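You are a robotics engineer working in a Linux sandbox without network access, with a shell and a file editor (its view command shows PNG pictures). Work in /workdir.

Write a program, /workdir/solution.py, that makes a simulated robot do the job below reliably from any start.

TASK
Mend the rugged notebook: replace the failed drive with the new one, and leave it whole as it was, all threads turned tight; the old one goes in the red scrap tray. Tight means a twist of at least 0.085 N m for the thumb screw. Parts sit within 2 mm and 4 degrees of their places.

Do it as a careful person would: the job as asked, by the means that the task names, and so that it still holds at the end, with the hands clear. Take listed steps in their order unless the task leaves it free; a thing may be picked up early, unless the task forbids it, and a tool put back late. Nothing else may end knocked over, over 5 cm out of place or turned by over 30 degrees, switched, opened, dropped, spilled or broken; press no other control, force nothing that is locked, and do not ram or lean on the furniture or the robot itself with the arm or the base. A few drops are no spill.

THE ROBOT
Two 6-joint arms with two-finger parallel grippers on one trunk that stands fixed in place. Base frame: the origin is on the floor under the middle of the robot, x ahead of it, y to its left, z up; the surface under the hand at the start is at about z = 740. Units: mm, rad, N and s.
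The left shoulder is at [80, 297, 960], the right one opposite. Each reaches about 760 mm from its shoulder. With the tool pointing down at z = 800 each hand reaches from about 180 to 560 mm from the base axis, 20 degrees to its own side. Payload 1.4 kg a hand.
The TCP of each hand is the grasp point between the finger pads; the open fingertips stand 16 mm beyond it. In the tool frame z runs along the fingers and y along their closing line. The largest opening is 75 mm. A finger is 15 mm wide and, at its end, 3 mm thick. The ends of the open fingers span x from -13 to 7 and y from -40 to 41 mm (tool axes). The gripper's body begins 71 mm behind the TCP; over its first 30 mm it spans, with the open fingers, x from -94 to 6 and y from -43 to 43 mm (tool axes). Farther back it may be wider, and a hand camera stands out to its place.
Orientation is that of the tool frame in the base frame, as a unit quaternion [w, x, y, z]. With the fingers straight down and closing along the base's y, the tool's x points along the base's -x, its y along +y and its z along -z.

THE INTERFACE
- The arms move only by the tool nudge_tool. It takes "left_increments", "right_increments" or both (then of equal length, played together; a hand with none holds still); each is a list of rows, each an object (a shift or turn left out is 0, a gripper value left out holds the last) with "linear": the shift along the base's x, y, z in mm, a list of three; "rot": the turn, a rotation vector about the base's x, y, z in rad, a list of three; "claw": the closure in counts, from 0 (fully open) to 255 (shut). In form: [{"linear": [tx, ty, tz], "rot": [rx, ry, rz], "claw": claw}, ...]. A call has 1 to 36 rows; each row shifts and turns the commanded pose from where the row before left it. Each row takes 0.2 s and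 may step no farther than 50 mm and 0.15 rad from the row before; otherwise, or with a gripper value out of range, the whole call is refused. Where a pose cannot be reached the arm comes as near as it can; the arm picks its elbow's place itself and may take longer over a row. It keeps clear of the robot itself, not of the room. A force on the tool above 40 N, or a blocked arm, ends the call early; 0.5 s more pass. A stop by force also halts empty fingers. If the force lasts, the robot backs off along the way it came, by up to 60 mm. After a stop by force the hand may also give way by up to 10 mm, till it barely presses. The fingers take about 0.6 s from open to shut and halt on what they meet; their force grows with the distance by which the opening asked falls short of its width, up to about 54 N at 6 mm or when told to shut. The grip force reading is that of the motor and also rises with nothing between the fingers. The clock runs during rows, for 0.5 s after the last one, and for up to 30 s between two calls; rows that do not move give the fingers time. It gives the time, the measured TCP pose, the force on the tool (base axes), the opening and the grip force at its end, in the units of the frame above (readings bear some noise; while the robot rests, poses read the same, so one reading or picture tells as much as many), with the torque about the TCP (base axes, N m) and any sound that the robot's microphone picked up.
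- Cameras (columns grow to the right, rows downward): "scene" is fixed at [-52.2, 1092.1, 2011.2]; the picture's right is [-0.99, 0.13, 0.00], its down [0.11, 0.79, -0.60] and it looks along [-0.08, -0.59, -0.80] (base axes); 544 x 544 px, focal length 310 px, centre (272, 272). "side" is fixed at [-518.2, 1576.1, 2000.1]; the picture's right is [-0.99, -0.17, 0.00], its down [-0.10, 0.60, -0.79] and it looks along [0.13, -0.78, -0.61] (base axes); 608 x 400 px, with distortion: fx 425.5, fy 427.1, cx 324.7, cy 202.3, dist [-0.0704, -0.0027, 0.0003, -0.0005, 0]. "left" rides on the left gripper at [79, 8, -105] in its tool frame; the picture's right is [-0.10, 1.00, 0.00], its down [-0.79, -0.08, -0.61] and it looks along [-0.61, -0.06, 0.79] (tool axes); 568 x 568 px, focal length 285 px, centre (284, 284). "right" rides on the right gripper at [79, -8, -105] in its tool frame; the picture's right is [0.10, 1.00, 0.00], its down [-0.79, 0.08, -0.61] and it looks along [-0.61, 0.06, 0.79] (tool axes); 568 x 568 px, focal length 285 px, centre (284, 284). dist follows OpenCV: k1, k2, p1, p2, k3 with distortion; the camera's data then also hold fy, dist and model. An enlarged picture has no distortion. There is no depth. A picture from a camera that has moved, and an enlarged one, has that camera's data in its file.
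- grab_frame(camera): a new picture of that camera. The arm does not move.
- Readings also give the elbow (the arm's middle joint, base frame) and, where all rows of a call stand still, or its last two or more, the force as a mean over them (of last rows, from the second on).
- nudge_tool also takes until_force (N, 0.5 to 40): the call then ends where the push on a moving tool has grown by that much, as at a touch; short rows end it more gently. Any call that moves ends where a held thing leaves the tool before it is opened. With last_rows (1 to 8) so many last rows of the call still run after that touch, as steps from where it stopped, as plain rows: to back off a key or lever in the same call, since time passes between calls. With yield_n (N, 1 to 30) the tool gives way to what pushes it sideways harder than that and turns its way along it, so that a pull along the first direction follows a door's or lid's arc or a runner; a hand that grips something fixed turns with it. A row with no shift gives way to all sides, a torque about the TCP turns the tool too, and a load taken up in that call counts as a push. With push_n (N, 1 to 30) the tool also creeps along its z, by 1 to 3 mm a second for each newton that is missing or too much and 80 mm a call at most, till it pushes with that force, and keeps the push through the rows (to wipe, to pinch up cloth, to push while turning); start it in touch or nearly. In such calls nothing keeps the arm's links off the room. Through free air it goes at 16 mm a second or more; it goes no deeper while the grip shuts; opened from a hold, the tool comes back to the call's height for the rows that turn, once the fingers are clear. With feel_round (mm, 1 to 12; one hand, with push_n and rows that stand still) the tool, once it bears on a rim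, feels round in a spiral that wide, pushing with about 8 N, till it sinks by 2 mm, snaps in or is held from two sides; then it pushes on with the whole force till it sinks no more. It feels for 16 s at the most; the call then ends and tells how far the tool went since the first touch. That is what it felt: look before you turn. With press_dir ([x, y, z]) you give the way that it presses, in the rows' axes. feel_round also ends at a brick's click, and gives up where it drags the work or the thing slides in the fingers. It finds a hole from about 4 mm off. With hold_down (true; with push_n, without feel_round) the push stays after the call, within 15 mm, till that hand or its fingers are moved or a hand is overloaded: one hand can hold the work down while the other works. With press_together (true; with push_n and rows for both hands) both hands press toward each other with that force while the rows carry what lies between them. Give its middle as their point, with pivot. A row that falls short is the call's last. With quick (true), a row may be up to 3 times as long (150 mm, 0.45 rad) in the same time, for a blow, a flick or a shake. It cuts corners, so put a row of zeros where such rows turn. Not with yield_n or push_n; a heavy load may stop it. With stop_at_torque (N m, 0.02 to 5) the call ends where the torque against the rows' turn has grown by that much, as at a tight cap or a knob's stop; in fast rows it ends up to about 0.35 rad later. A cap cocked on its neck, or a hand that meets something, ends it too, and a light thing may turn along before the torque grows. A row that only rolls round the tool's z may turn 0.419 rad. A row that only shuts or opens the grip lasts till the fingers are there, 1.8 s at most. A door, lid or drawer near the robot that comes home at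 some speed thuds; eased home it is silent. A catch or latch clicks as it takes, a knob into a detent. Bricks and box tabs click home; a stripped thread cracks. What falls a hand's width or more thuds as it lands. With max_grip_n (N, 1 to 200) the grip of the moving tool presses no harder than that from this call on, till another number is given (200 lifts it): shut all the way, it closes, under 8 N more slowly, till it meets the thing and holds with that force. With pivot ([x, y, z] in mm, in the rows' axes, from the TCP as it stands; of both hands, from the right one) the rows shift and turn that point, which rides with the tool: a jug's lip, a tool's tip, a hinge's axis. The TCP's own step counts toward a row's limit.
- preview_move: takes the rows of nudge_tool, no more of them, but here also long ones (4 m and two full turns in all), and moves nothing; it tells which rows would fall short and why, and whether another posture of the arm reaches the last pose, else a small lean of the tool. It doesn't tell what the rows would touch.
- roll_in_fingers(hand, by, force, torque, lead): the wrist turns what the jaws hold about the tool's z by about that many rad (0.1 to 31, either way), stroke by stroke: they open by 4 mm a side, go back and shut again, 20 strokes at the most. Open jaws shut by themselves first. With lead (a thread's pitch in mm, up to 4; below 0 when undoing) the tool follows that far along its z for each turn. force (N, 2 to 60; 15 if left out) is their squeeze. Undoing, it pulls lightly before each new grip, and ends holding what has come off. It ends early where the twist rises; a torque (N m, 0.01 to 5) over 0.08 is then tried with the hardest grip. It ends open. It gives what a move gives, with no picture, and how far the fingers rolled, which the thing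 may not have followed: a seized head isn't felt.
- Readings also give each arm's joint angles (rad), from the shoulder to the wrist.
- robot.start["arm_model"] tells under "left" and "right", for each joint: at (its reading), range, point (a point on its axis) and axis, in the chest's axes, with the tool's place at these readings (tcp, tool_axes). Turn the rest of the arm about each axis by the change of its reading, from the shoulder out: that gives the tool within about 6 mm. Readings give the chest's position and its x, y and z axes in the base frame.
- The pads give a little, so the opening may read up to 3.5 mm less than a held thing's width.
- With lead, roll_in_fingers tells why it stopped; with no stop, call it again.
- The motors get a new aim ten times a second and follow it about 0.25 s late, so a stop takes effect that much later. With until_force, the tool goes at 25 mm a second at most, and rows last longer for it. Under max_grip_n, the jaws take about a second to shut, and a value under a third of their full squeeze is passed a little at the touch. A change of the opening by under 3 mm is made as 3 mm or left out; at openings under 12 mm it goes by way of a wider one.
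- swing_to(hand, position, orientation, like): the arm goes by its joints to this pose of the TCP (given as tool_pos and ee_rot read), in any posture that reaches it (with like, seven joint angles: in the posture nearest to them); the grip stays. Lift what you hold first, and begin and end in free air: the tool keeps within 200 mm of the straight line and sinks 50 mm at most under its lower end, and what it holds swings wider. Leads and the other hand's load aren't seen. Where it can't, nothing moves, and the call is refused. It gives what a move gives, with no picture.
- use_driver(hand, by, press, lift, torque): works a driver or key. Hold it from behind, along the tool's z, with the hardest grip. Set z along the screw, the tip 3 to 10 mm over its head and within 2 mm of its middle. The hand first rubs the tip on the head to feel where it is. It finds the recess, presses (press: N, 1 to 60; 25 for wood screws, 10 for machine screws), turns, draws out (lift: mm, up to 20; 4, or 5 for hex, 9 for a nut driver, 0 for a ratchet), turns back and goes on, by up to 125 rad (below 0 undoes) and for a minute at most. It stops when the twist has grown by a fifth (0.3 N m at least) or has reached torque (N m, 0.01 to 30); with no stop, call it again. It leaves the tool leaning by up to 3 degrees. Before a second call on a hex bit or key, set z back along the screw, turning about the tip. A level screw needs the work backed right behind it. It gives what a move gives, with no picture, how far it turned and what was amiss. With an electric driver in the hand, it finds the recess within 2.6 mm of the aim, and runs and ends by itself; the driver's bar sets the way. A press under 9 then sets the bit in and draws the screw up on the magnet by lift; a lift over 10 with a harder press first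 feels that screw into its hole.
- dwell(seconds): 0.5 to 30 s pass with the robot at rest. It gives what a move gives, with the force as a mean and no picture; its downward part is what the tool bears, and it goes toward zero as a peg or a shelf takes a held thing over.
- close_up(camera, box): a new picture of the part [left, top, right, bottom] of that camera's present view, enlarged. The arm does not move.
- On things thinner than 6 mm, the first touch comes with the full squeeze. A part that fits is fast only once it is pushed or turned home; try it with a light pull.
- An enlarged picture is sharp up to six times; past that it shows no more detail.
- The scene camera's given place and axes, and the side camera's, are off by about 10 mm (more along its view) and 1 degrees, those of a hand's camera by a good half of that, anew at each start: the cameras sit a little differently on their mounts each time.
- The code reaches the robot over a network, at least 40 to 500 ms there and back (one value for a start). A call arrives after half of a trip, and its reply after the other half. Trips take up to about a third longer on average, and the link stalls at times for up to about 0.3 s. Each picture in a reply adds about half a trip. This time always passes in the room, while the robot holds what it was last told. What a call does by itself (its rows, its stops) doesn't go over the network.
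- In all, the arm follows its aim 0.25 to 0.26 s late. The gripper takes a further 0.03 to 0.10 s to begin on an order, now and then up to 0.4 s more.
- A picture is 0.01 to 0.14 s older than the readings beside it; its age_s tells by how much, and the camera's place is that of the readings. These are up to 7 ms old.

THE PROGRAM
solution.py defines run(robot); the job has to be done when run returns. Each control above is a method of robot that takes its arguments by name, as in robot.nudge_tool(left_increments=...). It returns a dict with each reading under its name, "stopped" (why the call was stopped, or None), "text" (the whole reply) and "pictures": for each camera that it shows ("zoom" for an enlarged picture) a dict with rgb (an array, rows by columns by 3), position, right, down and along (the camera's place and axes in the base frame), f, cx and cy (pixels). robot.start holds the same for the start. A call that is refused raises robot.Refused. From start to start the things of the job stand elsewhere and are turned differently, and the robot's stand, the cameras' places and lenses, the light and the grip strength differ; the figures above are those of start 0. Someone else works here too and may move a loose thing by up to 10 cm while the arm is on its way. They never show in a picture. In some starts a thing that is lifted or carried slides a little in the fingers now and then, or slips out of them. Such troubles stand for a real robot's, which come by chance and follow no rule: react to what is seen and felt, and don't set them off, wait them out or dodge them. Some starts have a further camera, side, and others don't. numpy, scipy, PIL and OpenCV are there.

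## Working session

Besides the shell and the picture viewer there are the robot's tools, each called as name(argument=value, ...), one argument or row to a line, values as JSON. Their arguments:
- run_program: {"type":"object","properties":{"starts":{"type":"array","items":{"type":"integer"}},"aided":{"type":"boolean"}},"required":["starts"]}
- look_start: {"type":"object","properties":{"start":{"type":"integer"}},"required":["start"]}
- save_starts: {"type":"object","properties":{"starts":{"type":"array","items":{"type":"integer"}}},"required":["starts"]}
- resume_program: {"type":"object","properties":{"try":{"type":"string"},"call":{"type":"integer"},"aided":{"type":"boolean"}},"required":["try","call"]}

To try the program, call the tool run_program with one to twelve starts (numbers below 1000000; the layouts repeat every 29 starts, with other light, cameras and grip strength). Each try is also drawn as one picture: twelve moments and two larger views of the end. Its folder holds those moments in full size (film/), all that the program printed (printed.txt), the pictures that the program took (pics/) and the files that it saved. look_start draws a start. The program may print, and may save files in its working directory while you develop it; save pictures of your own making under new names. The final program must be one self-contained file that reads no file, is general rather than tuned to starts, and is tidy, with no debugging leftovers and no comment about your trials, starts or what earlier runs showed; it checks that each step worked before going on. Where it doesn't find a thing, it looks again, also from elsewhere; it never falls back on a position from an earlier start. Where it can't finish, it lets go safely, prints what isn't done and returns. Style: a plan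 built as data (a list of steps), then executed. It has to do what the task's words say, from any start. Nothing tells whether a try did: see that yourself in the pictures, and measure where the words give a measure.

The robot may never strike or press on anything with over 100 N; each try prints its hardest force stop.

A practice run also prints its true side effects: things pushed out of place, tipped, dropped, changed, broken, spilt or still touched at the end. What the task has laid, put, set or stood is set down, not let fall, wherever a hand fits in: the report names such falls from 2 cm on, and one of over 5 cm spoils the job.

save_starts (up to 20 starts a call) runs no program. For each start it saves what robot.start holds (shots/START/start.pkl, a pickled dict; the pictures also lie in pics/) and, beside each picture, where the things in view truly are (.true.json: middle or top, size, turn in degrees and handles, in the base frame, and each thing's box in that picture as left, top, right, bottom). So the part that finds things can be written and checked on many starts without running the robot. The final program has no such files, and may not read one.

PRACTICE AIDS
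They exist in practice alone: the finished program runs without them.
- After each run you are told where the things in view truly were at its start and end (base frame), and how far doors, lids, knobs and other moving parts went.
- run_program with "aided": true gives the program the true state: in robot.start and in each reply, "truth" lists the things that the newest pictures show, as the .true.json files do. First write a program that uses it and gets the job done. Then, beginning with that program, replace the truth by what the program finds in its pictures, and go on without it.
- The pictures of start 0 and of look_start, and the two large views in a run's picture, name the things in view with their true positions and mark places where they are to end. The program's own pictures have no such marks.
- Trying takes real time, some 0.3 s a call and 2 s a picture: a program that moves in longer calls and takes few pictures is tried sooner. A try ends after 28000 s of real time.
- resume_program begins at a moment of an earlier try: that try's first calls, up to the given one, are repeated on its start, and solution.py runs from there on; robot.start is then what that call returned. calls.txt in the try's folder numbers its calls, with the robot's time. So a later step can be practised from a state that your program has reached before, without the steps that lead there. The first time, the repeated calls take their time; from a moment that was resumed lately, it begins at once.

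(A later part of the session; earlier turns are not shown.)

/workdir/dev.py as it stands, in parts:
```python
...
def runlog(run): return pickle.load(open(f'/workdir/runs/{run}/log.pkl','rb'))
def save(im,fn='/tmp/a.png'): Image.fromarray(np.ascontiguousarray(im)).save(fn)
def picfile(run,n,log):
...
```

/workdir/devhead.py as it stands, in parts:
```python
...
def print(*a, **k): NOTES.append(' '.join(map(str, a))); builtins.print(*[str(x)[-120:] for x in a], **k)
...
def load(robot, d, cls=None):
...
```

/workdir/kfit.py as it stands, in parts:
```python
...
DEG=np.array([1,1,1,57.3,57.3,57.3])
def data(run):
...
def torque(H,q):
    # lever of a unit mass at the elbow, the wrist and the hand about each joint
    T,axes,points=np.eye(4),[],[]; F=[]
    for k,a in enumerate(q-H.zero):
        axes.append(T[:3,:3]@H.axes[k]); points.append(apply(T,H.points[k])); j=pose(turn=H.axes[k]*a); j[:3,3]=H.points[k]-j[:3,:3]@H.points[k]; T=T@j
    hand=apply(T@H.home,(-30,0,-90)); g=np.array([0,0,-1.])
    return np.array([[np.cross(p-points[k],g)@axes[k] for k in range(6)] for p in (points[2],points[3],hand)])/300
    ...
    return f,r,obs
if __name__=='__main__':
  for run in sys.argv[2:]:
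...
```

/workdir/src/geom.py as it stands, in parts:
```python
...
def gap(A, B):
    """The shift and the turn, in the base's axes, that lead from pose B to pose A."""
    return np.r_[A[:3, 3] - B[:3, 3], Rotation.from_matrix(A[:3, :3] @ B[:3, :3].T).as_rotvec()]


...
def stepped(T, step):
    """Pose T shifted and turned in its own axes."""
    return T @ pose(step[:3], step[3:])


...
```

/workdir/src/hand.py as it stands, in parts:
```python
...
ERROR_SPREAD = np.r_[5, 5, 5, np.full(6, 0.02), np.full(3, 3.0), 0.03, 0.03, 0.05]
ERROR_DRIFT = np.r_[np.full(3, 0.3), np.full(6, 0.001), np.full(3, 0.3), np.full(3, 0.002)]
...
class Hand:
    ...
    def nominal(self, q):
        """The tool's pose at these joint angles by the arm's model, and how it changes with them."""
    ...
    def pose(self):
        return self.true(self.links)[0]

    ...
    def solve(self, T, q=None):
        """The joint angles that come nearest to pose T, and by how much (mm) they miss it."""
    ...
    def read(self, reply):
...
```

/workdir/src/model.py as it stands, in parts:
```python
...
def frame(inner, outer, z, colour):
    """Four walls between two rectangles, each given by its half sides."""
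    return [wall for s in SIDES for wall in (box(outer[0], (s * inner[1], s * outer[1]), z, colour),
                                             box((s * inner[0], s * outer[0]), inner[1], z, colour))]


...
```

```bash
cd /workdir && cat > /tmp/q.py <<'E'
exec(open('kfit.py').read().split("if __name__")[0])
import matplotlib; matplotlib.use('Agg'); import matplotlib.pyplot as plt
runs=['040_start20','040_start1','034_start9','034_start0','040_start13']
fig,ax=plt.subplots(len(runs),6,figsize=(18,11))
for i,run in enumerate(runs):
    H,N,obs=data(run); q=np.array([o['motors'] for o in obs]); 
    E=np.array([gap(N@o['T'],H.nominal(o['motors']+o['play'])[0]) for o in obs])
    # in the arm's plane: radial, lateral, z
    for k,(e,qq) in enumerate(zip(E,q)):
        R=pose(turn=(0,0,qq[0]))[:3,:3]; E[k]=np.r_[R@e[:3],R@e[3:]]
    E*=DEG
    for j in range(6):
        x=q[:,2] if j in(0,2,4) else q[:,5]; c=q[:,1]+q[:,2]+q[:,3]
        ax[i,j].scatter(x,E[:,j],c=c,s=14,vmin=2.2,vmax=3.2,cmap='jet'); ax[i,j].set_title(run+' '+['radial','lat','z','rx','ry','rz'][j]+(' vs elbow' if j in(0,2,4) else ' vs roll'),fontsize=9)
plt.tight_layout(); plt.savefig('/tmp/a.png',dpi=85)
E
python /tmp/q.py
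```

```text
Traceback (most recent call last):
  File "/tmp/q.py", line 2, in <module>
    import matplotlib; matplotlib.use('Agg'); import matplotlib.pyplot as plt
    ^^^^^^^^^^^^^^^^^
ModuleNotFoundError: No module named 'matplotlib'
```

View /tmp/a.png

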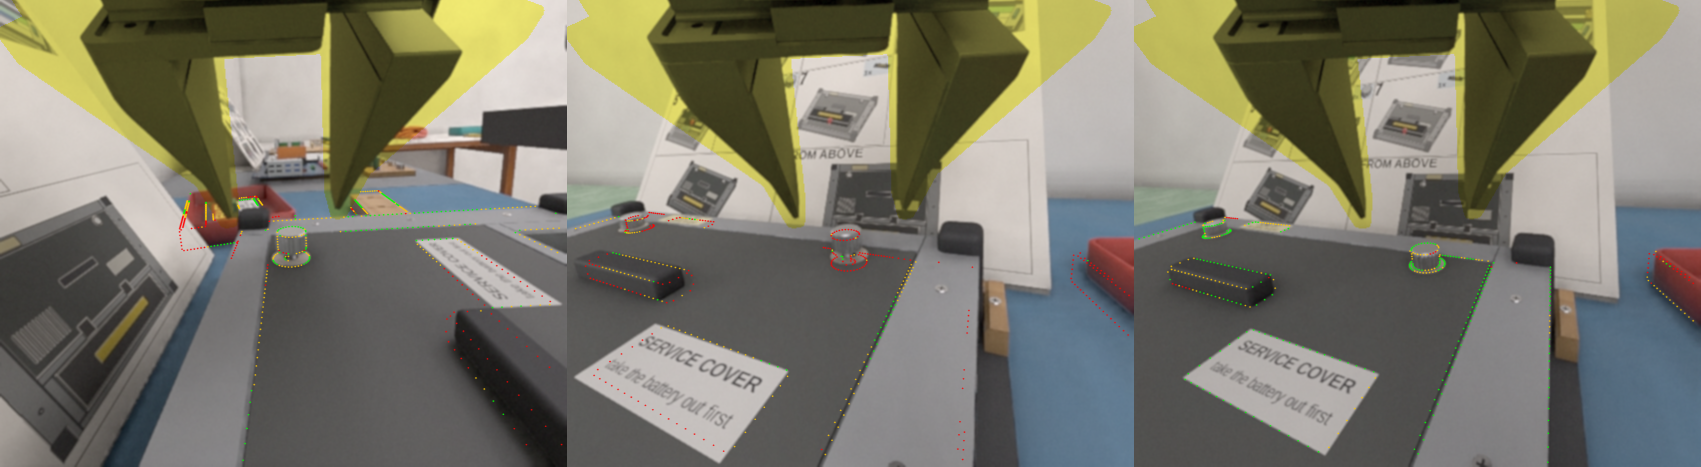

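```bash
cd /workdir && cat > plot.py <<'E'
import numpy as np,cv2
def panel(x,y,c,title,w=270,h=190):
    im=np.full((h,w,3),255,np.uint8); x0,x1,y0,y1=x.min(),x.max()+1e-6,y.min(),y.max()+1e-6
    col=cv2.applyColorMap(np.uint8(np.clip(c,0,1)*255)[:,None],cv2.COLORMAP_JET)[:,0,::-1]
    for a,b,k in zip(x,y,col): cv2.circle(im,(int(38+(a-x0)/(x1-x0)*(w-46)),int(h-18-(b-y0)/(y1-y0)*(h-40))),2,tuple(map(int,k)),-1)
    for t,p in((title,(30,12)),(f'{y1:.1f}',(0,28)),(f'{y0:.1f}',(0,h-18)),(f'{x0:.2f}',(30,h-3)),(f'{x1:.2f}',(w-40,h-3))): cv2.putText(im,t,p,0,.4,(0,0,0))
    im[0]=im[:,0]=160; return im
E
cat > /tmp/q.py <<'E'
exec(open('kfit.py').read().split("if __name__")[0])
from plot import panel
rows=[]
for i,run in enumerate(['040_start20','040_start1','034_start9','034_start0']):
    H,N,obs=data(run); q=np.array([o['motors'] for o in obs]); 
    E=np.array([gap(N@o['T'],H.nominal(o['motors']+o['play'])[0]) for o in obs])
    for k,(e,qq) in enumerate(zip(E,q)):
        R=pose(turn=(0,0,qq[0]))[:3,:3]; E[k]=np.r_[R@e[:3],R@e[3:]]
    E*=DEG; c=q[:,1]+q[:,2]+q[:,3]-2.2
    rows.append(np.hstack([panel(q[:,2] if j in(0,2,4) else q[:,5],E[:,j],c,run[9:]+' '+['radial','lat','z','rx','ry','rz'][j]+(' vs elbow' if j in(0,2,4) else ' vs roll')) for j in range(6)]))
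save(np.vstack(rows))
E
python /tmp/q.py
```

```text
(no output)
```

View /tmp/a.png

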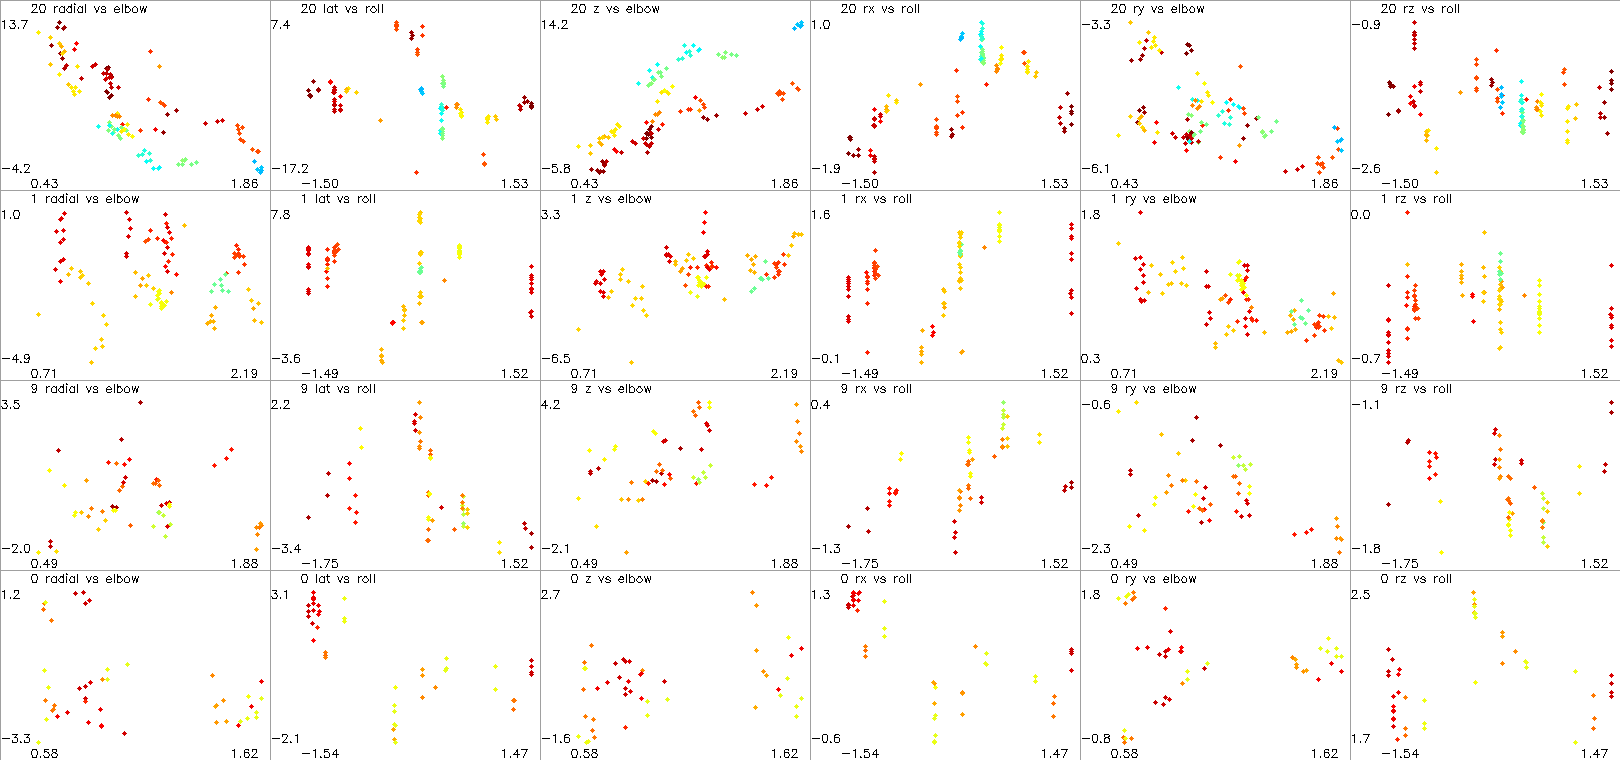

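```bash
cd /workdir && cat > kfit2.py <<'E'
exec(open('kfit.py').read().split("def fitrun")[0])
def R(axis,a): return Rotation.from_rotvec(np.outer(a,axis)).as_matrix()
def fk(H,Q,link):
    n=len(Q); Rm=np.tile(np.eye(3),(n,1,1)); p=np.zeros((n,3))
    for k in range(6):
        D=pose(H.points[k]+link[k,:3],link[k,3:])@pose(-H.points[k]); p=p+Rm@D[:3,3]; Rm=Rm@D[:3,:3]
        J=R(H.axes[k],Q[:,k]-H.zero[k]); p=p+np.einsum('nij,nj->ni',Rm,H.points[k]-J@H.points[k]); Rm=Rm@J
    return Rm@H.home[:3,:3],p+Rm@H.home[:3,3]
def fit2(run,terms,show=True):
    H,N,obs=data(run); Q=np.array([o['motors']+o['play'] for o in obs]); tq=np.array([torque(H,q)[2] for q in Q])
    T=np.array([o['T'] for o in obs]); W=np.array([np.linalg.cholesky(inv(o['C']+np.diag([.3,.3,.3,.002,.002,.002])**2)).T@np.kron(np.eye(2),o['T'][:3,:3].T) for o in obs])
    G=dict(nb=[1,1,.3,.001,.001,.005],tool=[4,4,4,.04,.04,.04],q=[.15]*6,shift=np.tile([3,3,3],6),twist=np.full(18,.01),sag=[.03]*6,gain=[.03]*6,sin=[.02]*12,base=[5,5,5,.02,.02,.02])
    G={k:np.array(v,float) for k,v in G.items() if k in terms+['nb','tool','q']}; sd=np.concatenate(list(G.values()))
    def un(x): return dict(zip(G,np.split(x*sd,np.cumsum([len(v) for v in G.values()])[:-1])))
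    def raw(x):
        P=un(x); link=np.c_[P.get('shift',np.zeros(18)).reshape(6,3),P.get('twist',np.zeros(18)).reshape(6,3)]; link[0]+=P.get('base',0)
        q=Q+P['q']+P.get('sag',0)*tq+P.get('gain',0)*(Q-[.3,.9,1,1,1.57,0])
        if 'sin' in P: q=q+P['sin'][:6]*np.sin(2*Q)+P['sin'][6:]*np.cos(2*Q)
        Rm,p=fk(H,q,link); D=pose(P['tool'][:3],P['tool'][3:]); p=p+Rm@D[:3,3]; Rm=Rm@D[:3,:3]; M=stepped(N,P['nb'])@T
        return np.c_[p-M[:,:3,3],Rotation.from_matrix(Rm@M[:,:3,:3].transpose(0,2,1)).as_rotvec()]
    res=lambda x:np.r_[np.einsum('nij,nj->ni',W,raw(x)).ravel(),x]
    x=least_squares(res,np.zeros(len(sd))).x; f=least_squares(res,x,loss='soft_l1',f_scale=2,max_nfev=40); r=raw(f.x)
    print(run[:11].ljust(11),terms,len(obs),'rms',np.sqrt((r**2).mean(0))*DEG,'cost',round(f.cost))
    if show:
        for k,v in un(f.x).items(): print('     ',k,(v*(DEG if k in('nb','tool','base') else 1 if k=='shift' else 57.3)).round(1))
    return un(f.x),r,obs
if __name__=='__main__':
  for run in sys.argv[2:]:
    for terms in sys.argv[1].split(','): fit2(run,terms.strip('!').split('+'),'!' in terms)
E
OMP_NUM_THREADS=1 python kfit2.py 'none!,base,shift!,twist,sag,gain,sin,shift+twist!,shift+twist+sag+gain' 040_start20 | sed 's/  */ /g'
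```

```text
040_start20 ['none'] 116 rms [3.09 1.4 2.46 0.28 0.39 0.32] cost 2223
 nb [ 12.4 -1.1 -21.2 0. 0.3 0.3]
 tool [ 0.4 0.8 -3.6 -0.1 -0.5 -0.1]
 q [-0.1 1.2 3.5 -9.1 -0.9 -1.7]
040_start20 ['base'] 116 rms [3.35 1.4 2.27 0.29 0.41 0.32] cost 2025
040_start20 ['shift'] 116 rms [1.84 1.55 1.66 0.29 0.42 0.32] cost 1252
 nb [ 0.6 -0.4 0. 0.2 0.3 0.3]
 tool [ 0.9 0.6 -0.9 0.1 -0.6 -0. ]
 q [-0.5 -0.7 3.4 -7.1 -0.7 -2. ]
 shift [-11.5 4.4 -1.8 1.7 -1.4 -1.8 1.5 -1.6 12.6 -4.4 -7.7 -1.3 1.7 -1.4 2.2 -0.5 2.1 0.6]
040_start20 ['twist'] 116 rms [3.15 1.1 2.25 0.32 0.42 0.31] cost 1985
040_start20 ['sag'] 116 rms [2.51 1.86 2.16 0.36 0.35 0.33] cost 1990
040_start20 ['gain'] 116 rms [1.57 1.94 1.74 0.44 0.49 0.42] cost 1495
040_start20 ['sin'] 116 rms [1.54 1.86 2.47 0.41 0.37 0.36] cost 1379
040_start20 ['shift', 'twist'] 116 rms [1.9 1.46 1.69 0.27 0.43 0.29] cost 1179
 nb [ 0.6 -0.4 0. 0. 0. 0.5]
 tool [ 1.4 1. -0.4 -0.1 -0.5 -0.1]
 q [-0.6 -0.3 3.4 -7.2 -1. -1.5]
 shift [-13.7 4.8 -2.7 3.6 -0.5 -2.6 1.5 -1.6 12.8 -4.4 -8.1 -1.3 1.4 -1.7 2.7 -0.7 1.6 0.2]
 twist [-0.4 -0.5 0. 0.2 0.2 0. -0. -0. 0.1 -0.1 -0.1 0.1 -0. 0. -0.7 0. -0.1 -0. ]
040_start20 ['shift', 'twist', 'sag', 'gain'] 116 rms [1.51 1.27 1.85 0.32 0.29 0.28] cost 789
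```

```bash
cd /workdir && cat > /tmp/q.py <<'E'
exec(open('kfit.py').read().split("def fitrun")[0])
H,N,obs=data('040_start20'); Q=np.array([o['motors']+o['play'] for o in obs])
# true joint angles by IK of the measured pose, minus the read ones
H.error=np.zeros(15); H.limits=H.limits+[-1,1]; f=None
D=[];E=[]
for o,q in zip(obs,Q):
    e=gap(N@o['T'],H.nominal(q)[0]); R=pose(turn=(0,0,q[0]))[:3,:3]; E.append(np.r_[R@e[:3],R@e[3:]]*DEG)
    D.append((H.solve(N@o['T'],q)[0]-q)*57.3)
D=np.array(D);E=np.array(E); sd=np.array([np.sqrt(np.trace(o['C'][:3,:3])) for o in obs])
last=None
for i in np.lexsort((Q[:,3].round(1),Q[:,2].round(1))):
    if sd[i]<1.6 and (last is None or np.abs(Q[i]-last).max()>.1): print(f"{obs[i]['n']:4d}",Q[i].round(2),E[i].round(1),D[i].round(1)); last=Q[i]
E
python /tmp/q.py | sed 's/  */ /g'
```

```text
 144 [ 0.41 1.28 0.43 1.13 1.06 -0.84] [12.4 -4.1 -2.4 -0.5 -5.4 -2.3] [ 0.2 -4.8 11.2 -10.7 -1.2 -2.2]
1006 [0.61 1.26 0.51 1.11 2.21 1.03] [ 8.6 -8.1 -3.4 -0.1 -3.3 -2. ] [ 0.8 -4.7 10.8 -10.2 -0.4 -1.4]
 948 [0.19 1.19 0.52 1.47 1.83 1.42] [10.9 -5.7 -5.5 -1.1 -4. -2. ] [ 0.3 -4.3 9.7 -9.8 -1.1 -1.7]
 232 [0.6 1.17 0.64 1.03 2.12 0.93] [ 5.8 -8.2 -0.4 0. -3.8 -2. ] [ 0.8 -5.4 11.4 -10.5 -0.4 -1.4]
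 172 [ 0.38 1.2 0.6 1.1 1.02 -0.98] [10.1 -3.9 -1.1 -0.7 -5.3 -2.2] [ 0.1 -3.9 8.8 -9.1 -1.3 -2.2]
1057 [0.62 1.19 0.63 1.07 2.22 1.04] [ 6.2 -8.6 -1.3 0. -3.5 -1.8] [ 0.8 -4.9 10.5 -9.8 -0.2 -1.2]
1082 [ 0.38 1.21 0.57 1.11 1.02 -0.98] [11.1 -3.7 -1.9 -0.6 -5.1 -2.2] [ 0.1 -3.3 7.9 -8.6 -1.2 -2.1]
 59 [0.25 1.19 0.6 1.36 2.02 1.38] [ 8.1 -7. -4.9 -0.9 -3.8 -1.9] [ 0.5 -4.8 10.4 -10.1 -1. -1.6]
 894 [ 0.12 1.2 0.56 1.43 1.14 -1.43] [13. -2.4 -5.6 -1.6 -5.2 -1.6] [-0.2 -3.9 9. -9.4 -1.6 -2.1]
 896 [0.25 1.15 0.61 1.38 2.02 1.36] [ 8.5 -6.3 -4.4 -0.9 -3.6 -1.6] [ 0.4 -4.2 9.1 -9.1 -0.9 -1.3]
 936 [0.22 1.17 0.58 1.43 1.93 1.47] [ 9.9 -5.7 -5.8 -0.4 -4. -2.2] [ 0.5 -4.5 10.1 -10.1 -0.4 -1.7]
 946 [ 0.19 1.17 0.59 1.42 1.35 -1.36] [12.9 -3.7 -5.8 -1.6 -4.9 -1.9] [-0.1 -4. 8.9 -9.3 -1.5 -2. ]
 959 [0.19 1.16 0.59 1.43 1.83 1.43] [ 9.3 -5. -4.5 -1.1 -3.9 -1.8] [ 0.2 -4.2 9.2 -9.3 -1.1 -1.6]
 961 [ 0.19 1.16 0.6 1.41 1.35 -1.36] [13. -3.8 -4.9 -1.5 -5. -1.9] [-0. -4.1 8.9 -9.4 -1.5 -2. ]
 934 [ 0.15 1.18 0.57 1.46 1.25 -1.5 ] [13.7 -3.8 -5.8 -1.5 -4.9 -1.9] [-0.1 -3.5 8.1 -8.8 -1.5 -2.2]
 155 [0.6 1.17 0.66 1.02 2.13 0.93] [ 5.4 -9.1 -0.6 0.1 -3.7 -2.2] [ 0.9 -5.3 11.3 -10.5 -0.4 -1.5]
1055 [ 0.37 1.16 0.69 1.01 0.93 -0.95] [ 8.3 -3.5 0.5 -0.4 -5.4 -2.1] [ 0.1 -3.6 7.9 -8.4 -1. -2.2]
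1084 [0.6 1.16 0.67 1.02 2.13 0.93] [ 5.8 -8.2 -0.2 0.1 -3.7 -1.9] [ 0.8 -5. 10.6 -10. -0.2 -1.2]
 61 [ 0.12 1.13 0.67 1.29 1.16 -1.19] [10.4 -2.5 -2.8 -1.6 -5.6 -1.7] [ -0.2 -4.9 10.3 -10.2 -1.7 -2. ]
 110 [0.25 1.11 0.71 1.31 2.03 1.38] [ 6.9 -6.6 -3.2 -0.7 -3.9 -2. ] [ 0.5 -4.7 9.6 -9.5 -0.7 -1.6]
 422 [ 0.45 1.09 0.67 1.31 1.28 -1.06] [11.1 -4.9 -3.1 -0.9 -5.2 -1.9] [ 0.2 -4.4 9.2 -9.5 -1.1 -1.7]
 280 [ 0.38 0.99 0.8 1.34 1.35 -1.14] [ 8.6 -4.3 -2. -1. -5.5 -1.9] [ 0.2 -5.2 9.9 -9.8 -1.1 -1.7]
 131 [0.81 1.13 0.91 0.67 1.76 0.32] [ 0.4 -11.2 6.5 0.3 -5.4 -2.1] [ 1.2 -6.5 12.9 -12. -0.1 -1. ]
 862 [0.81 1.04 0.9 0.77 1.75 0.32] [ 1.2 -10.3 5.9 0.6 -5. -1.9] [ 1.2 -6.1 11.7 -10.8 0.3 -1. ]
 515 [0.51 1.06 0.94 0.93 1.75 0.51] [ 2.4 -6.6 1.8 0.1 -4.9 -1.9] [ 0.8 -5.6 10.8 -10.3 -0.1 -1.1]
 390 [0.59 0.96 0.94 0.95 1.83 0.58] [ 2.8 -7.9 3.5 0.3 -4.3 -2. ] [ 0.9 -4.9 9. -8.6 -0.1 -1.1]
 541 [0.5 1.07 0.91 0.96 1.75 0.52] [ 2.6 -6.1 0.9 0.1 -4.9 -1.9] [ 0.7 -5.6 11. -10.4 -0.1 -1.2]
 286 [ 0.39 1.04 0.94 1.15 1.36 -1.14] [ 5.8 -3.9 -0.1 -1. -5.5 -1.9] [ 0.1 -5.3 9.9 -9.8 -1.1 -1.7]
 108 [ 0.12 1.02 0.87 1.18 1.17 -1.2 ] [ 7. -2.3 0.7 -1.5 -5.7 -1.8] [-0.3 -5. 9.6 -9.5 -1.7 -2.1]
 282 [ 0.39 1.02 0.89 1.22 1.36 -1.15] [ 6.4 -4.2 -0.7 -1. -5.5 -1.8] [ 0.2 -5.3 10. -9.8 -1.1 -1.6]
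 301 [0.36 1.05 0.89 1.27 1.82 1.52] [ 4.7 -6.6 -0.2 -0.7 -3.7 -1.6] [ 0.6 -3.8 7.2 -7.3 -0.7 -1.1]
 303 [ 0.37 1.05 0.88 1.28 1.35 -1.47] [ 8.3 -4.7 -0.9 -1.3 -5.5 -1.6] [ 0.1 -4.9 9.2 -9.5 -1.2 -1.6]
 343 [0.36 1.05 0.87 1.28 1.83 1.52] [ 5.3 -6.5 -0.6 -0.6 -3.7 -1.7] [ 0.6 -3.7 7. -7.3 -0.6 -1.1]
 655 [ 0.37 1.04 0.9 1.27 1.35 -1.47] [ 7.2 -4.6 -1.2 -1.2 -5.4 -1.6] [ 0.1 -4.9 9.3 -9.4 -1.2 -1.5]
 657 [0.37 1.06 0.87 1.29 1.82 1.53] [ 5.4 -6.3 -0.7 -0.8 -3.9 -1.6] [ 0.5 -3.9 7.4 -7.7 -0.7 -1.1]
 699 [ 0.37 1.06 0.87 1.29 1.34 -1.46] [ 8.1 -4.8 -1.3 -1.2 -5.4 -1.6] [ 0.2 -4.9 9.3 -9.5 -1.2 -1.5]
 711 [ 0.38 1.02 0.87 1.26 1.35 -1.14] [ 8. -6.1 -3.3 -1.9 -5.1 -1. ] [ 0.1 -4.4 8.8 -9.3 -1.9 -0.9]
 867 [0.81 1.13 0.96 0.61 1.75 0.32] [ -0.1 -10.9 7.4 0.3 -5.4 -1.9] [ 1.1 -6.3 12.3 -11.6 -0.1 -0.9]
 399 [0.59 1.05 1.01 0.78 1.82 0.58] [ 0.3 -7.5 4.6 0.4 -4.7 -1.8] [ 0.9 -5.5 10.5 -9.9 0.1 -1. ]
 571 [0.59 1. 0.96 0.88 1.83 0.58] [ 0.7 -8.1 4.8 0.3 -4.8 -1.8] [ 0.9 -5.9 10.9 -10. 0. -1. ]
 15 [0.38 0.83 0.97 1.25 1.64 0.37] [ 1.5 -6.6 0.5 -0.2 -5.2 -1.8] [ 0.8 -6.2 10.4 -9.6 -0.3 -0.9]
 976 [0.53 0.93 1.15 0.55 1.8 0.32] [-2.8 -7.2 9.7 0.7 -5.1 -2. ] [ 0.8 -5.9 10.7 -10.2 0. -1.4]
 241 [0.54 0.97 1.2 0.4 1.81 0.3 ] [-3.7 -6.8 10.5 0.7 -4.9 -2.1] [ 0.8 -5.6 10.3 -10. -0.1 -1.6]
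 17 [ 0.38 0.8 1.18 1.11 1.4 -1.14] [ 0.9 -5.6 4.1 -0.7 -5.9 -1.6] [ 0.5 -6.3 10. -9.5 -0.8 -1.1]
 891 [0.22 0.76 1.33 0.61 1.75 0.32] [-3.3 -2.6 9.8 0.4 -5.1 -2. ] [ 0.3 -5.8 9.2 -8.8 -0.5 -1.7]
 118 [0.22 0.82 1.44 0.44 1.76 0.34] [-3.1 -2.7 9.7 0.3 -5.2 -2.1] [ 0.3 -5.3 9. -9.2 -0.6 -1.8]
 112 [0.22 0.7 1.35 0.65 1.76 0.33] [-3.3 -3. 9.4 0.2 -5.4 -2.1] [ 0.3 -6. 9.5 -9.2 -0.7 -1.8]
 29 [ 0.46 0.6 1.5 1.03 1.37 -1.06] [ 1.6 -7.2 2. -0.8 -6.1 -1.7] [ 0.7 -5.4 7.9 -8.4 -0.9 -0.9]
 36 [ 0.47 0.69 1.6 0.83 1.36 -1.06] [ 2. -6.2 2.9 -0.8 -6. -1.6] [ 0.6 -4.9 7.5 -8.5 -0.9 -1. ]
 347 [0.37 0.63 1.85 0.04 1.59 0.02] [-4.2 -3.7 13.6 0.7 -5.5 -1.9] [ 0.5 -4.5 7.2 -8.3 -0.3 -1.5]
 652 [0.37 0.54 1.81 0.15 1.58 0.03] [-2.9 -3.7 13.4 0.7 -5.3 -1.7] [ 0.5 -4.5 6.5 -7.3 -0.2 -1.4]
 50 [-0.05 0.57 1.84 0.59 1.57 -0.02] [-1.7 2.4 5.1 -0.5 -5.7 -1.7] [-0.6 -5.2 7.3 -7.7 -1. -2.1]
 349 [ 0.37 0.68 1.86 -0.02 1.58 0.03] [-4.1 -3.5 13.8 0.7 -5.5 -1.6] [ 0.5 -4.3 7.2 -8.4 -0.1 -1.4]
```

```bash
cd /workdir && cat > /tmp/q.py <<'E'
exec(open('kfit2.py').read().split("if __name__")[0])
_d=data
def data(run):
    H,N,obs=_d(run); out=[]
    for o in obs:
        if np.sqrt(np.trace(o['C'][:3,:3]))<1.7 and not(705<o['n']<830) and all(np.abs(o['motors']-p['motors']).max()>.05 for p in out): out.append(o)
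    return H,N,out
for t in ('none','base','shift','sag','gain','base+sag'): P,r,obs=fit2('040_start20',t.split('+'))
P,r,obs=fit2('040_start20',['shift'],False)
for o,e in sorted(zip(obs,r),key=lambda p:-norm(p[1][:3]))[:16]: print(o['n'],o['motors'].round(2),(e*DEG).round(1),o['held'] or '')
E
OMP_NUM_THREADS=1 python /tmp/q.py | sed 's/  */ /g'
```

```text
040_start20 ['none'] 54 rms [2.52 1.26 2.51 0.29 0.39 0.26] cost 1213
 nb [ 12. -1.6 -22. 0. -0. 0.3]
 tool [ 0.1 0.9 -4.3 -0.2 -0.5 -0.1]
 q [ 0.1 0.9 4.4 -10. -0.7 -1.7]
040_start20 ['base'] 54 rms [2.78 1.12 2.16 0.24 0.4 0.26] cost 995
 nb [ 0.3 -0.2 -0. 0. -0. 0.1]
 tool [ 1. 1. -1.6 -0.2 -0.4 -0.1]
 q [ 0.4 2.9 4.4 -11.2 -0.6 -1.6]
 base [-12. 4.1 33.4 -0.5 -0.7 -0. ]
040_start20 ['shift'] 54 rms [1.69 1. 1.38 0.3 0.42 0.26] cost 604
 nb [ 0.6 -0.4 0. 0.1 0. 0.1]
 tool [ 0.9 0.8 -1.3 0.1 -0.6 -0.1]
 q [-0. -1.1 3.8 -7.3 -0.7 -1.9]
 shift [-7.9 5.2 -2.9 0.7 -1.5 -2.9 1.2 -1.2 12.1 -6.1 -7.6 -1.4 1.3 -1.1 1.8 -0.2 1.3 0.7]
040_start20 ['sag'] 54 rms [2.44 1.29 2.1 0.31 0.31 0.26] cost 942
 nb [ 6.4 -1.2 -0.3 0.1 -0.1 0.2]
 tool [ 0.2 1.1 -4.8 -0.1 -0.3 -0.2]
 q [ 0.4 -8.6 10.4 -8.3 -0.6 -1.7]
 sag [-0. 3.9 -5.5 2.3 -1.3 -0.3]
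040_start20 ['gain'] 54 rms [1.56 0.97 1.14 0.36 0.42 0.34] cost 634
 nb [-0.4 0.2 0. 0.2 -0. -0.1]
 tool [ 1. 0.8 0.7 -0.1 -0.5 -0.1]
 q [ 0.5 -5. 8.7 -8.7 -0.5 -1.6]
 gain [ 1.1 2.2 -1.1 -1.2 -0.3 0.1]
040_start20 ['base', 'sag'] 54 rms [2.48 1.15 2.11 0.27 0.29 0.27] cost 903
 nb [ 0.2 -0.1 -0. 0. -0. 0.1]
 tool [ 0.6 1.1 -2.3 -0.2 -0.4 -0.1]
 q [ 0.5 -4.6 8. -9.6 -0.4 -1.7]
 sag [-0. 2.7 -2.9 0.9 0.8 -0.3]
 base [-7.6 3.3 14.8 -0.4 -0.3 -0. ]
040_start20 ['shift'] 54 rms [1.69 1. 1.38 0.3 0.42 0.26] cost 604
652 [0.37 0.54 1.81 0.15 1.58 0.03] [-5.1 1.8 2. -0.1 0.1 -0.2] 
17 [ 0.38 0.8 1.18 1.11 1.4 -1.14] [ 4.2 -0.1 -2.8 -0.1 0.8 -0.4] 
349 [ 0.36 0.68 1.86 -0.02 1.58 0.03] [-3. 0.6 3.8 -0.1 0.3 -0.3] 
347 [0.36 0.63 1.85 0.04 1.59 0.02] [-3.2 1.1 3.2 -0. 0.3 -0.1] 
1006 [0.61 1.26 0.51 1.11 2.21 1.04] [-3.4 0.5 2.4 -0.1 -0.7 0.3] 
15 [0.39 0.84 0.97 1.25 1.64 0.37] [ 2.5 1.3 -1.9 -0.1 0.1 -0.2] 
142 [0.59 1.22 0.57 1.05 2.11 0.93] [-2.2 0.8 2.2 -0. -0.5 0.4] 
50 [-0.05 0.57 1.84 0.59 1.57 -0.02] [-0.1 -2.4 2.1 0. 0.4 -0.4] battery
48 [-0.05 0.53 1.83 0.65 1.57 -0.02] [-0.3 -2.9 1. 0.3 0. -0.2] battery
108 [ 0.12 1.02 0.87 1.18 1.17 -1.2 ] [ 2.5 0.3 -1.4 0.4 0.1 0. ] 
1057 [0.62 1.19 0.63 1.07 2.22 1.05] [-2.3 0.2 1.4 -0. -0.5 0.1] 
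131 [0.81 1.13 0.91 0.67 1.76 0.32] [ 2.6 0.1 -0.8 0.4 0.3 0.1] left screw
867 [0.81 1.13 0.96 0.61 1.74 0.32] [ 2.4 -0.2 -1. 0.4 0.2 -0.1] 
31 [ 0.47 0.65 1.57 0.9 1.36 -1.06] [-0. 2.2 1.3 0. 0.8 -0.3] 
936 [0.23 1.17 0.58 1.43 1.93 1.47] [-1.7 -0.1 1.9 0.2 -0.2 0.3] 
36 [ 0.47 0.69 1.6 0.83 1.37 -1.07] [-0.4 1.6 1.8 0. 0.8 -0.3] battery
```

```bash
cd /workdir && cat > /tmp/q.py <<'E'
exec(open('kfit.py').read().split("def fitrun")[0])
run=sys.argv[1]
H,N,all_=data(run); obs=[]
for o in all_:
    if np.sqrt(np.trace(o['C'][:3,:3]))<1.7 and not(705<o['n']<830) and all(np.abs(o['motors']-p['motors']).max()>.05 for p in obs): obs.append(o)
Q=np.array([o['motors']+o['play'] for o in obs]); TJ=[H.nominal(q) for q in Q]
W=[np.linalg.cholesky(inv(o['C']+np.diag([.3,.3,.3,.002,.002,.002])**2)).T@np.kron(np.eye(2),o['T'][:3,:3].T) for o in obs]
def go(name,f,sd,x0=None):
    sd=np.r_[[1,1,.3,.001,.001,.005],[4,4,4,.04,.04,.04],sd]
    def raw(x):
        x=x*sd; return np.array([gap(stepped(f(x[12:],q,*tj),x[6:12]),stepped(N,x[:6])@o['T']) for q,tj,o in zip(Q,TJ,obs)])
    F=least_squares(lambda x:np.r_[np.concatenate([w@e for w,e in zip(W,raw(x))]),x],np.zeros(len(sd)),max_nfev=15); x=F.x*sd
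    print(name,'rms',np.sqrt((raw(F.x)**2).mean(0))*DEG,'cost',round(F.cost),'nb',x[:3],'tool',x[6:12]*DEG,'\n    ',x[12:30].round(3).tolist())
def m1(cols):
    def f(x,q,T,J):
        a=x[:6]; Jp=J[:3,cols]; c=np.zeros(6); c[cols]=-(.5+x[6])*Jp.T@np.linalg.solve(Jp@Jp.T+(60*np.exp(x[7]))**2*np.eye(3),J[:3]@a); return H.nominal(q+a+c)[0]
    return f
go('none',lambda x,q,T,J:H.nominal(q+x)[0],[.15]*6)
go('comp3',m1([0,1,2]),[.15]*6+[1,1])
go('comp6',m1([0,1,2,3,4,5]),[.15]*6+[1,1])
def cart(x,q,T,J):
    A=H.nominal(q+x[:6])[0]; A[:3,3]=T[:3,3]+(1+x[6])*(A[:3,3]-T[:3,3])+x[7:10]; return A
go('share',cart,[.15]*6+[1,5,5,5])
def aff(x,q,T,J):
    A=H.nominal(q+x[:6])[0]; A[:3,3]+=x[6:9]+x[9:18].reshape(3,3)@(T[:3,3]-[480,100,800]); return A
go('affine',aff,[.15]*6+[20]*3+[.05]*9)
go('B',lambda x,q,T,J:H.nominal(q+x[:6]+x[6:].reshape(6,6)@(q-[.3,.9,1,1,1.57,0]))[0],[.15]*6+[.03]*36)
E
OMP_NUM_THREADS=1 python /tmp/q.py 040_start20 | sed 's/  */ /g'
```

```text
none rms [2.34 1.39 3.1 0.33 0.43 0.27] cost 3169 nb [12.3 -5.29 -4.81] tool [-0.48 0.82 -5.58 -0.15 -0.41 -0.08] 
 [0.007, -0.014, 0.07, -0.151, -0.015, -0.031]
comp3 rms [2.27 1.27 3.52 0.34 0.44 0.27] cost 3360 nb [ 7.98 -3.35 -0.53] tool [-1.59 1.18 -8. -0.09 -0.2 0.24] 
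 [0.012, -0.019, 0.079, -0.159, -0.013, -0.025, -0.205, 0.624]
comp6 rms [2.35 1.33 3.05 0.34 0.35 0.29] cost 3139 nb [11.86 -4.84 -4.74] tool [-0.5 1.24 -5.52 -0.16 -0.29 0.35] 
 [0.008, -0.017, 0.08, -0.17, -0.016, -0.023, -0.375, -0.622]
share rms [2.56 1.11 2.34 0.26 0.42 0.26] cost 2228 nb [ 0.43 -0.09 -0.11] tool [ 1.75 0.99 0.03 -0.16 -0.39 -0.11] 
 [0.005, 0.03, 0.081, -0.191, -0.012, -0.029, -0.062, -10.848, 2.217, 31.491]
affine rms [1.97 1. 2.11 0.29 0.44 0.26] cost 1531 nb [ 0.04 -0. -0.01] tool [ 1.37 0.94 -1.03 0.13 -0.49 -0.08] 
 [0.0, 0.033, 0.074, -0.191, -0.009, -0.038, -14.028, 0.691, 32.434, 0.021, 0.012, -0.075, -0.01, -0.008, 0.015, -0.009, -0.001, 0.004]
B rms [0.75 0.85 0.8 0.23 0.29 0.21] cost 405 nb [-1.44 0.39 0.5 ] tool [ 3.97 2.35 5.4 -0.32 -1.15 -0.46] 
 [0.008, -0.087, 0.125, -0.114, -0.015, -0.033, 0.032, -0.009, 0.002, 0.001, 0.008, -0.007, 0.001, 0.014, 0.009, 0.014, -0.02, 0.01]
```

```bash
cd /workdir && sed -i "/^go(/d; /^def cart/,\$d" /tmp/q.py && sed -i "s/x\[12:30\].round(3).tolist())/(x[12:]*57.3).round(1).tolist())/" /tmp/q.py && cp /tmp/q.py kfit3.py && cat >> /tmp/q.py <<'E'
go('B',lambda x,q,T,J:H.nominal(q+x[:6]+x[6:].reshape(6,6)@(q-[.3,.9,1,1,1.57,0]))[0],[.15]*6+[.03]*36)
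TQ={q.tobytes():torque(H,q) for q in Q}
def sag(x,q,T,J):
    t=TQ[q.tobytes()]; d=x[6:12]*t[2]; d[1]+=x[12]*t[0,1]+x[13]*t[1,1]; d[2]+=x[14]*t[1,2]; return H.nominal(q+x[:6]+d)[0]
go('sag',sag,[.15]*6+[.1]*9)
for k in (1,2,3,4): go(f'sin{k}',lambda x,q,T,J:H.nominal(q+x[:6]+x[6:12]*np.sin(k*q)+x[12:]*np.cos(k*q))[0],[.15]*6+[.05]*12)
E
OMP_NUM_THREADS=1 python /tmp/q.py 040_start20 | sed 's/  */ /g'; python - <<'E'
import pickle
d=pickle.load(open('/workdir/shots/20/start.pkl','rb')); e=pickle.load(open('/workdir/shots/1/start.pkl','rb'))
print(d['arm_model']['left']['point'],d['arm_model']['left']['at'],d['left_joint angles'],d['left_tool_pos'],d['arm_model']['left']['tcp']);print(e['arm_model']['left']['point'])
E
```

```text
B rms [0.75 0.85 0.8 0.23 0.29 0.21] cost 405 nb [-1.44 0.39 0.5 ] tool [ 3.97 2.35 5.4 -0.32 -1.15 -0.46] 
 [0.5, -5.0, 7.2, -6.5, -0.9, -1.9, 1.8, -0.5, 0.1, 0.0, 0.5, -0.4, 0.0, 0.8, 0.5, 0.8, -1.2, 0.6, -0.6, 3.0, -1.9, -0.9, 2.2, -1.1, 0.5, -4.0, 0.1, -1.2, -1.4, 0.5, 0.7, -0.0, -0.1, -0.7, -0.3, -0.5, 1.7, 0.3, 1.2, 0.6, 1.1, -0.5]
sag rms [1.57 1.29 1.69 0.35 0.41 0.26] cost 1362 nb [ 5.11 -2.17 -0.45] tool [-0.2 0.77 -4.67 -0. -0.44 -0.07] 
 [0.6, -1.2, 2.0, -9.8, -0.6, -1.7, 0.0, 1.7, -4.9, 5.2, 1.3, 5.6, 11.4, -8.6, 12.2]
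sin1 rms [1.17 0.91 1.36 0.34 0.39 0.35] cost 933 nb [ 0.87 -0.18 0.4 ] tool [ 1.21 0.82 1.83 -0.08 -0.65 -0.09] 
 [0.3, 3.9, 5.1, -7.3, -0.1, -1.6, 1.1, -5.4, 2.0, -1.0, -0.4, 0.1, -0.1, -7.2, 1.8, 0.8, 0.6, -0.1]
sin2 rms [1.17 0.91 1.45 0.33 0.36 0.32] cost 965 nb [ 1.41 -0.49 0.41] tool [ 1.19 0.78 0.07 -0.09 -0.43 -0.08] 
 [0.6, -2.0, 6.8, -7.8, -0.4, -1.7, 0.4, -2.7, 0.8, 0.0, -0.0, 0.1, -0.3, -0.5, -0.2, 0.5, 0.2, -0.1]
sin3 rms [1.23 0.91 1.59 0.32 0.33 0.29] cost 1011 nb [ 2.66 -0.99 0.38] tool [ 1.66 0.75 -2.55 -0.08 0.03 -0.06] 
 [0.6, -2.6, 6.7, -8.4, -0.5, -1.7, 0.1, -1.3, -0.0, 0.0, 0.2, 0.0, -0.3, 0.8, -0.5, 0.0, 0.5, -0.1]
sin4 rms [1.34 0.94 1.68 0.31 0.32 0.26] cost 1040 nb [ 3.82 -1.43 0.22] tool [ 2.24 0.76 -2.45 -0.05 0.17 -0.06] 
 [0.6, -2.9, 6.4, -8.3, -0.6, -1.8, 0.0, -0.3, -0.4, -0.1, 0.6, 0.1, -0.2, 1.0, -0.0, 0.0, -0.1, 0.1]
[[60.0, 300.0, -40.9], [76.8, 310.8, 0.0], [76.8, 310.8, 0.0], [97.6, 324.2, 262.8], [306.3, 458.8, 307.0], [340.1, 480.7, 233.4], [307.0, 459.9, 197.7]] [-0.57282, 0.09372, 0.00017, 1.5413, 1.49575, 1.58581, -0.56269] [-0.572, 0.094, 0.0, 1.541, 1.496, 1.587, -0.562] [263.0, 461.9, 1026.7] [263.1, 461.9, 66.7]
[[60.0, 300.0, -40.9], [77.6, 290.6, 0.0], [77.6, 290.6, 0.0], [122.2, 266.9, 259.1], [343.8, 148.9, 282.9], [378.9, 130.3, 209.1], [344.0, 148.5, 173.6]]
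```

```bash
cd /workdir && cat > kseq.py <<'E'
exec(open('kfit.py').read().split("def fitrun")[0])
RUNS=['040_start20','040_start1','040_start13','040_start4','034_start9','034_start0','034_start5','039_start11']
DATA={}
for run in RUNS:
    H,N,obs=data(run); rows=[]
    for o in obs:
        if run=='040_start20' and 705<o['n']<830: continue
        q=o['motors']+o['play']; T,J=H.nominal(q); Rm=np.kron(np.eye(2),(N@o['T'])[:3,:3])
        rows.append(dict(q=q,T=T,J=J,e=gap(N@o['T'],T),C=Rm@(o['C']+np.diag([.2,.2,.2,.001,.001,.001])**2)@Rm.T,n=o['n'],N=N))
    DATA[run]=rows
def evaluate(name,features,drift=1.0):
    out=[];ll=0
    for run,rows in DATA.items():
        P=None; errs=[];zs=[]
        for r in rows:
            T,J=r['T'],r['J']; d=T[:3,3]-r['N'][:3,3]
            rigid=np.hstack([np.eye(6,3),J,np.kron(np.eye(2),T[:3,:3])]); F=np.hstack([rigid,np.c_[np.eye(6,2),[-d[1],d[0],0,0,0,1]],features(r)])
            if P is None: P=np.diag(np.r_[SPREAD,300,300,.3,np.ones(F.shape[1]-18)]**2); x=np.zeros(len(P)); last=r['q']
            tr=np.abs(r['q']-last).max(); last=r['q']; P[:15,:15]+=np.diag((drift*ERROR_DRIFT)**2*(min(.05+2*tr,1)+.1))
            v=r['e']-F@x; S=F@P@F.T+r['C']; K=P@F.T@inv(S); m=v@inv(S)@v
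            if tr>.15 and np.trace(r['C'][:3,:3])<1.8**2 and r['n']>28: errs.append(norm(v[:3])); zs.append(m); ll+=np.log(np.linalg.det(S*np.outer(DEG,DEG)))/2+7*np.log(1+m/8)
            x=x+K@v; P=P-K@S@K.T
        out.append(f'{np.sqrt(np.mean(np.square(errs))):.1f}/{np.max(errs):.0f}/{np.mean(zs):.0f}'.ljust(10))
    print(name.ljust(24),*out,round(ll))
SPREAD=ERROR_SPREAD
def plane(r): return np.kron(np.eye(2),pose(turn=(0,0,-r['q'][0]))[:3,:3])
def rff(K,scale,amp,const=(0,0),frame=plane):
    g=np.random.default_rng(1); Wm=g.normal(size=(K,6))/np.array(scale)
    def f(r):
        a=Wm@r['q']; b=np.r_[np.cos(a),np.sin(a)]/np.sqrt(K)
        return frame(r)@np.hstack([np.kron(b,np.diag(np.repeat(amp,3))),np.diag(np.repeat(const,3))])
    return f
def lin(amp,const=(3,.04),cols=slice(0,6)):
    return lambda r:plane(r)@np.hstack([np.kron((r['q']-[.3,.9,1,1,1.57,0])[cols],np.diag(np.repeat(amp,3))),np.diag(np.repeat(const,3))])
def both(*fs): return lambda r:np.hstack([f(r) for f in fs])
if __name__=='__main__':
    print(' '*24,*[r[4:].ljust(10) for r in RUNS])
    evaluate('now',lambda r:np.zeros((6,0))); evaluate('now x2',lambda r:np.zeros((6,0)),2)
    evaluate('const',lin((0,0)))
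    for a in((2,.003),(5,.008)): evaluate(f'lin{a}',lin(a)); evaluate(f'lin4{a}',lin(a,cols=slice(0,4)))
    for s in (.7,1.5):
        for a in((1.5,.003),(4,.008)): evaluate(f'rff{s}{a}',rff(20,[s]*5+[2*s],a,(3,.04)),.6)
    evaluate('B',both(lin((0,0)),lambda r:r['J']@np.kron(r['q']-[.3,.9,1,1,1.57,0],np.eye(6))*.01))
    SPREAD=np.r_[5,5,5,.02,.05,.1,.1,.02,.02,ERROR_SPREAD[9:]]; evaluate('wide',lambda r:np.zeros((6,0))); evaluate('wide+lin',lin((3,.005)))
E
python kseq.py
```

```text
                         start20    start1     start13    start4     start9     start0     start5     start11   
now                      4.8/12/27  1.5/3/5    1.5/3/6    3.1/6/10   1.9/4/5    1.6/3/6    1.2/3/4    1.4/2/4    44
now x2                   5.4/14/12  1.6/4/2    1.7/3/2    3.4/7/4    2.0/4/2    1.7/3/2    1.3/3/2    1.5/2/2    243
const                    4.8/13/24  1.4/3/5    1.5/3/5    3.2/6/10   1.6/4/4    1.2/2/5    1.0/3/3    1.8/3/3    9
lin(2, 0.003)            3.5/10/10  1.1/3/2    1.2/2/3    2.8/6/4    1.3/3/2    1.2/3/2    0.9/2/2    2.6/5/2    -220
lin4(2, 0.003)           3.4/10/12  1.1/3/2    1.3/2/4    2.6/5/5    1.2/3/2    1.1/2/3    0.9/2/2    2.3/4/3    -237
lin(5, 0.008)            3.5/12/9   1.1/4/2    1.3/3/3    2.9/7/3    1.2/3/2    1.4/4/2    0.9/2/1    3.2/6/2    -211
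lin4(5, 0.008)           3.3/10/10  1.1/4/2    1.3/3/3    2.8/6/4    1.2/3/2    1.3/4/2    0.8/2/1    2.9/5/2    -250
rff0.7(1.5, 0.003)       2.9/11/9   1.1/3/3    1.3/3/4    2.6/5/6    1.2/2/2    1.1/2/3    0.9/3/3    2.3/4/3    -434
rff0.7(4, 0.008)         2.8/11/4   1.2/3/3    1.6/4/3    2.5/5/2    1.3/3/2    1.3/3/2    0.9/3/2    3.3/6/2    -384
rff1.5(1.5, 0.003)       3.2/11/16  1.0/3/4    1.3/3/5    2.8/6/10   1.3/3/3    1.1/2/4    0.9/3/3    1.9/3/4    -370
rff1.5(4, 0.008)         2.7/11/8   1.1/3/3    1.2/3/4    2.7/6/5    1.2/3/2    1.2/3/3    0.9/3/2    2.4/4/3    -476
B                        3.3/11/8   1.2/4/2    1.3/3/3    2.9/6/4    1.2/3/2    1.5/4/2    0.9/2/1    3.1/5/2    -222
wide                     4.7/11/26  1.5/3/5    1.5/3/6    3.1/6/9    1.9/4/5    1.6/3/6    1.1/3/4    1.4/2/4    37
wide+lin                 3.4/11/9   1.1/3/2    1.3/3/3    2.8/7/3    1.2/3/2    1.3/3/2    0.9/2/1    1.8/2/2    -229
```

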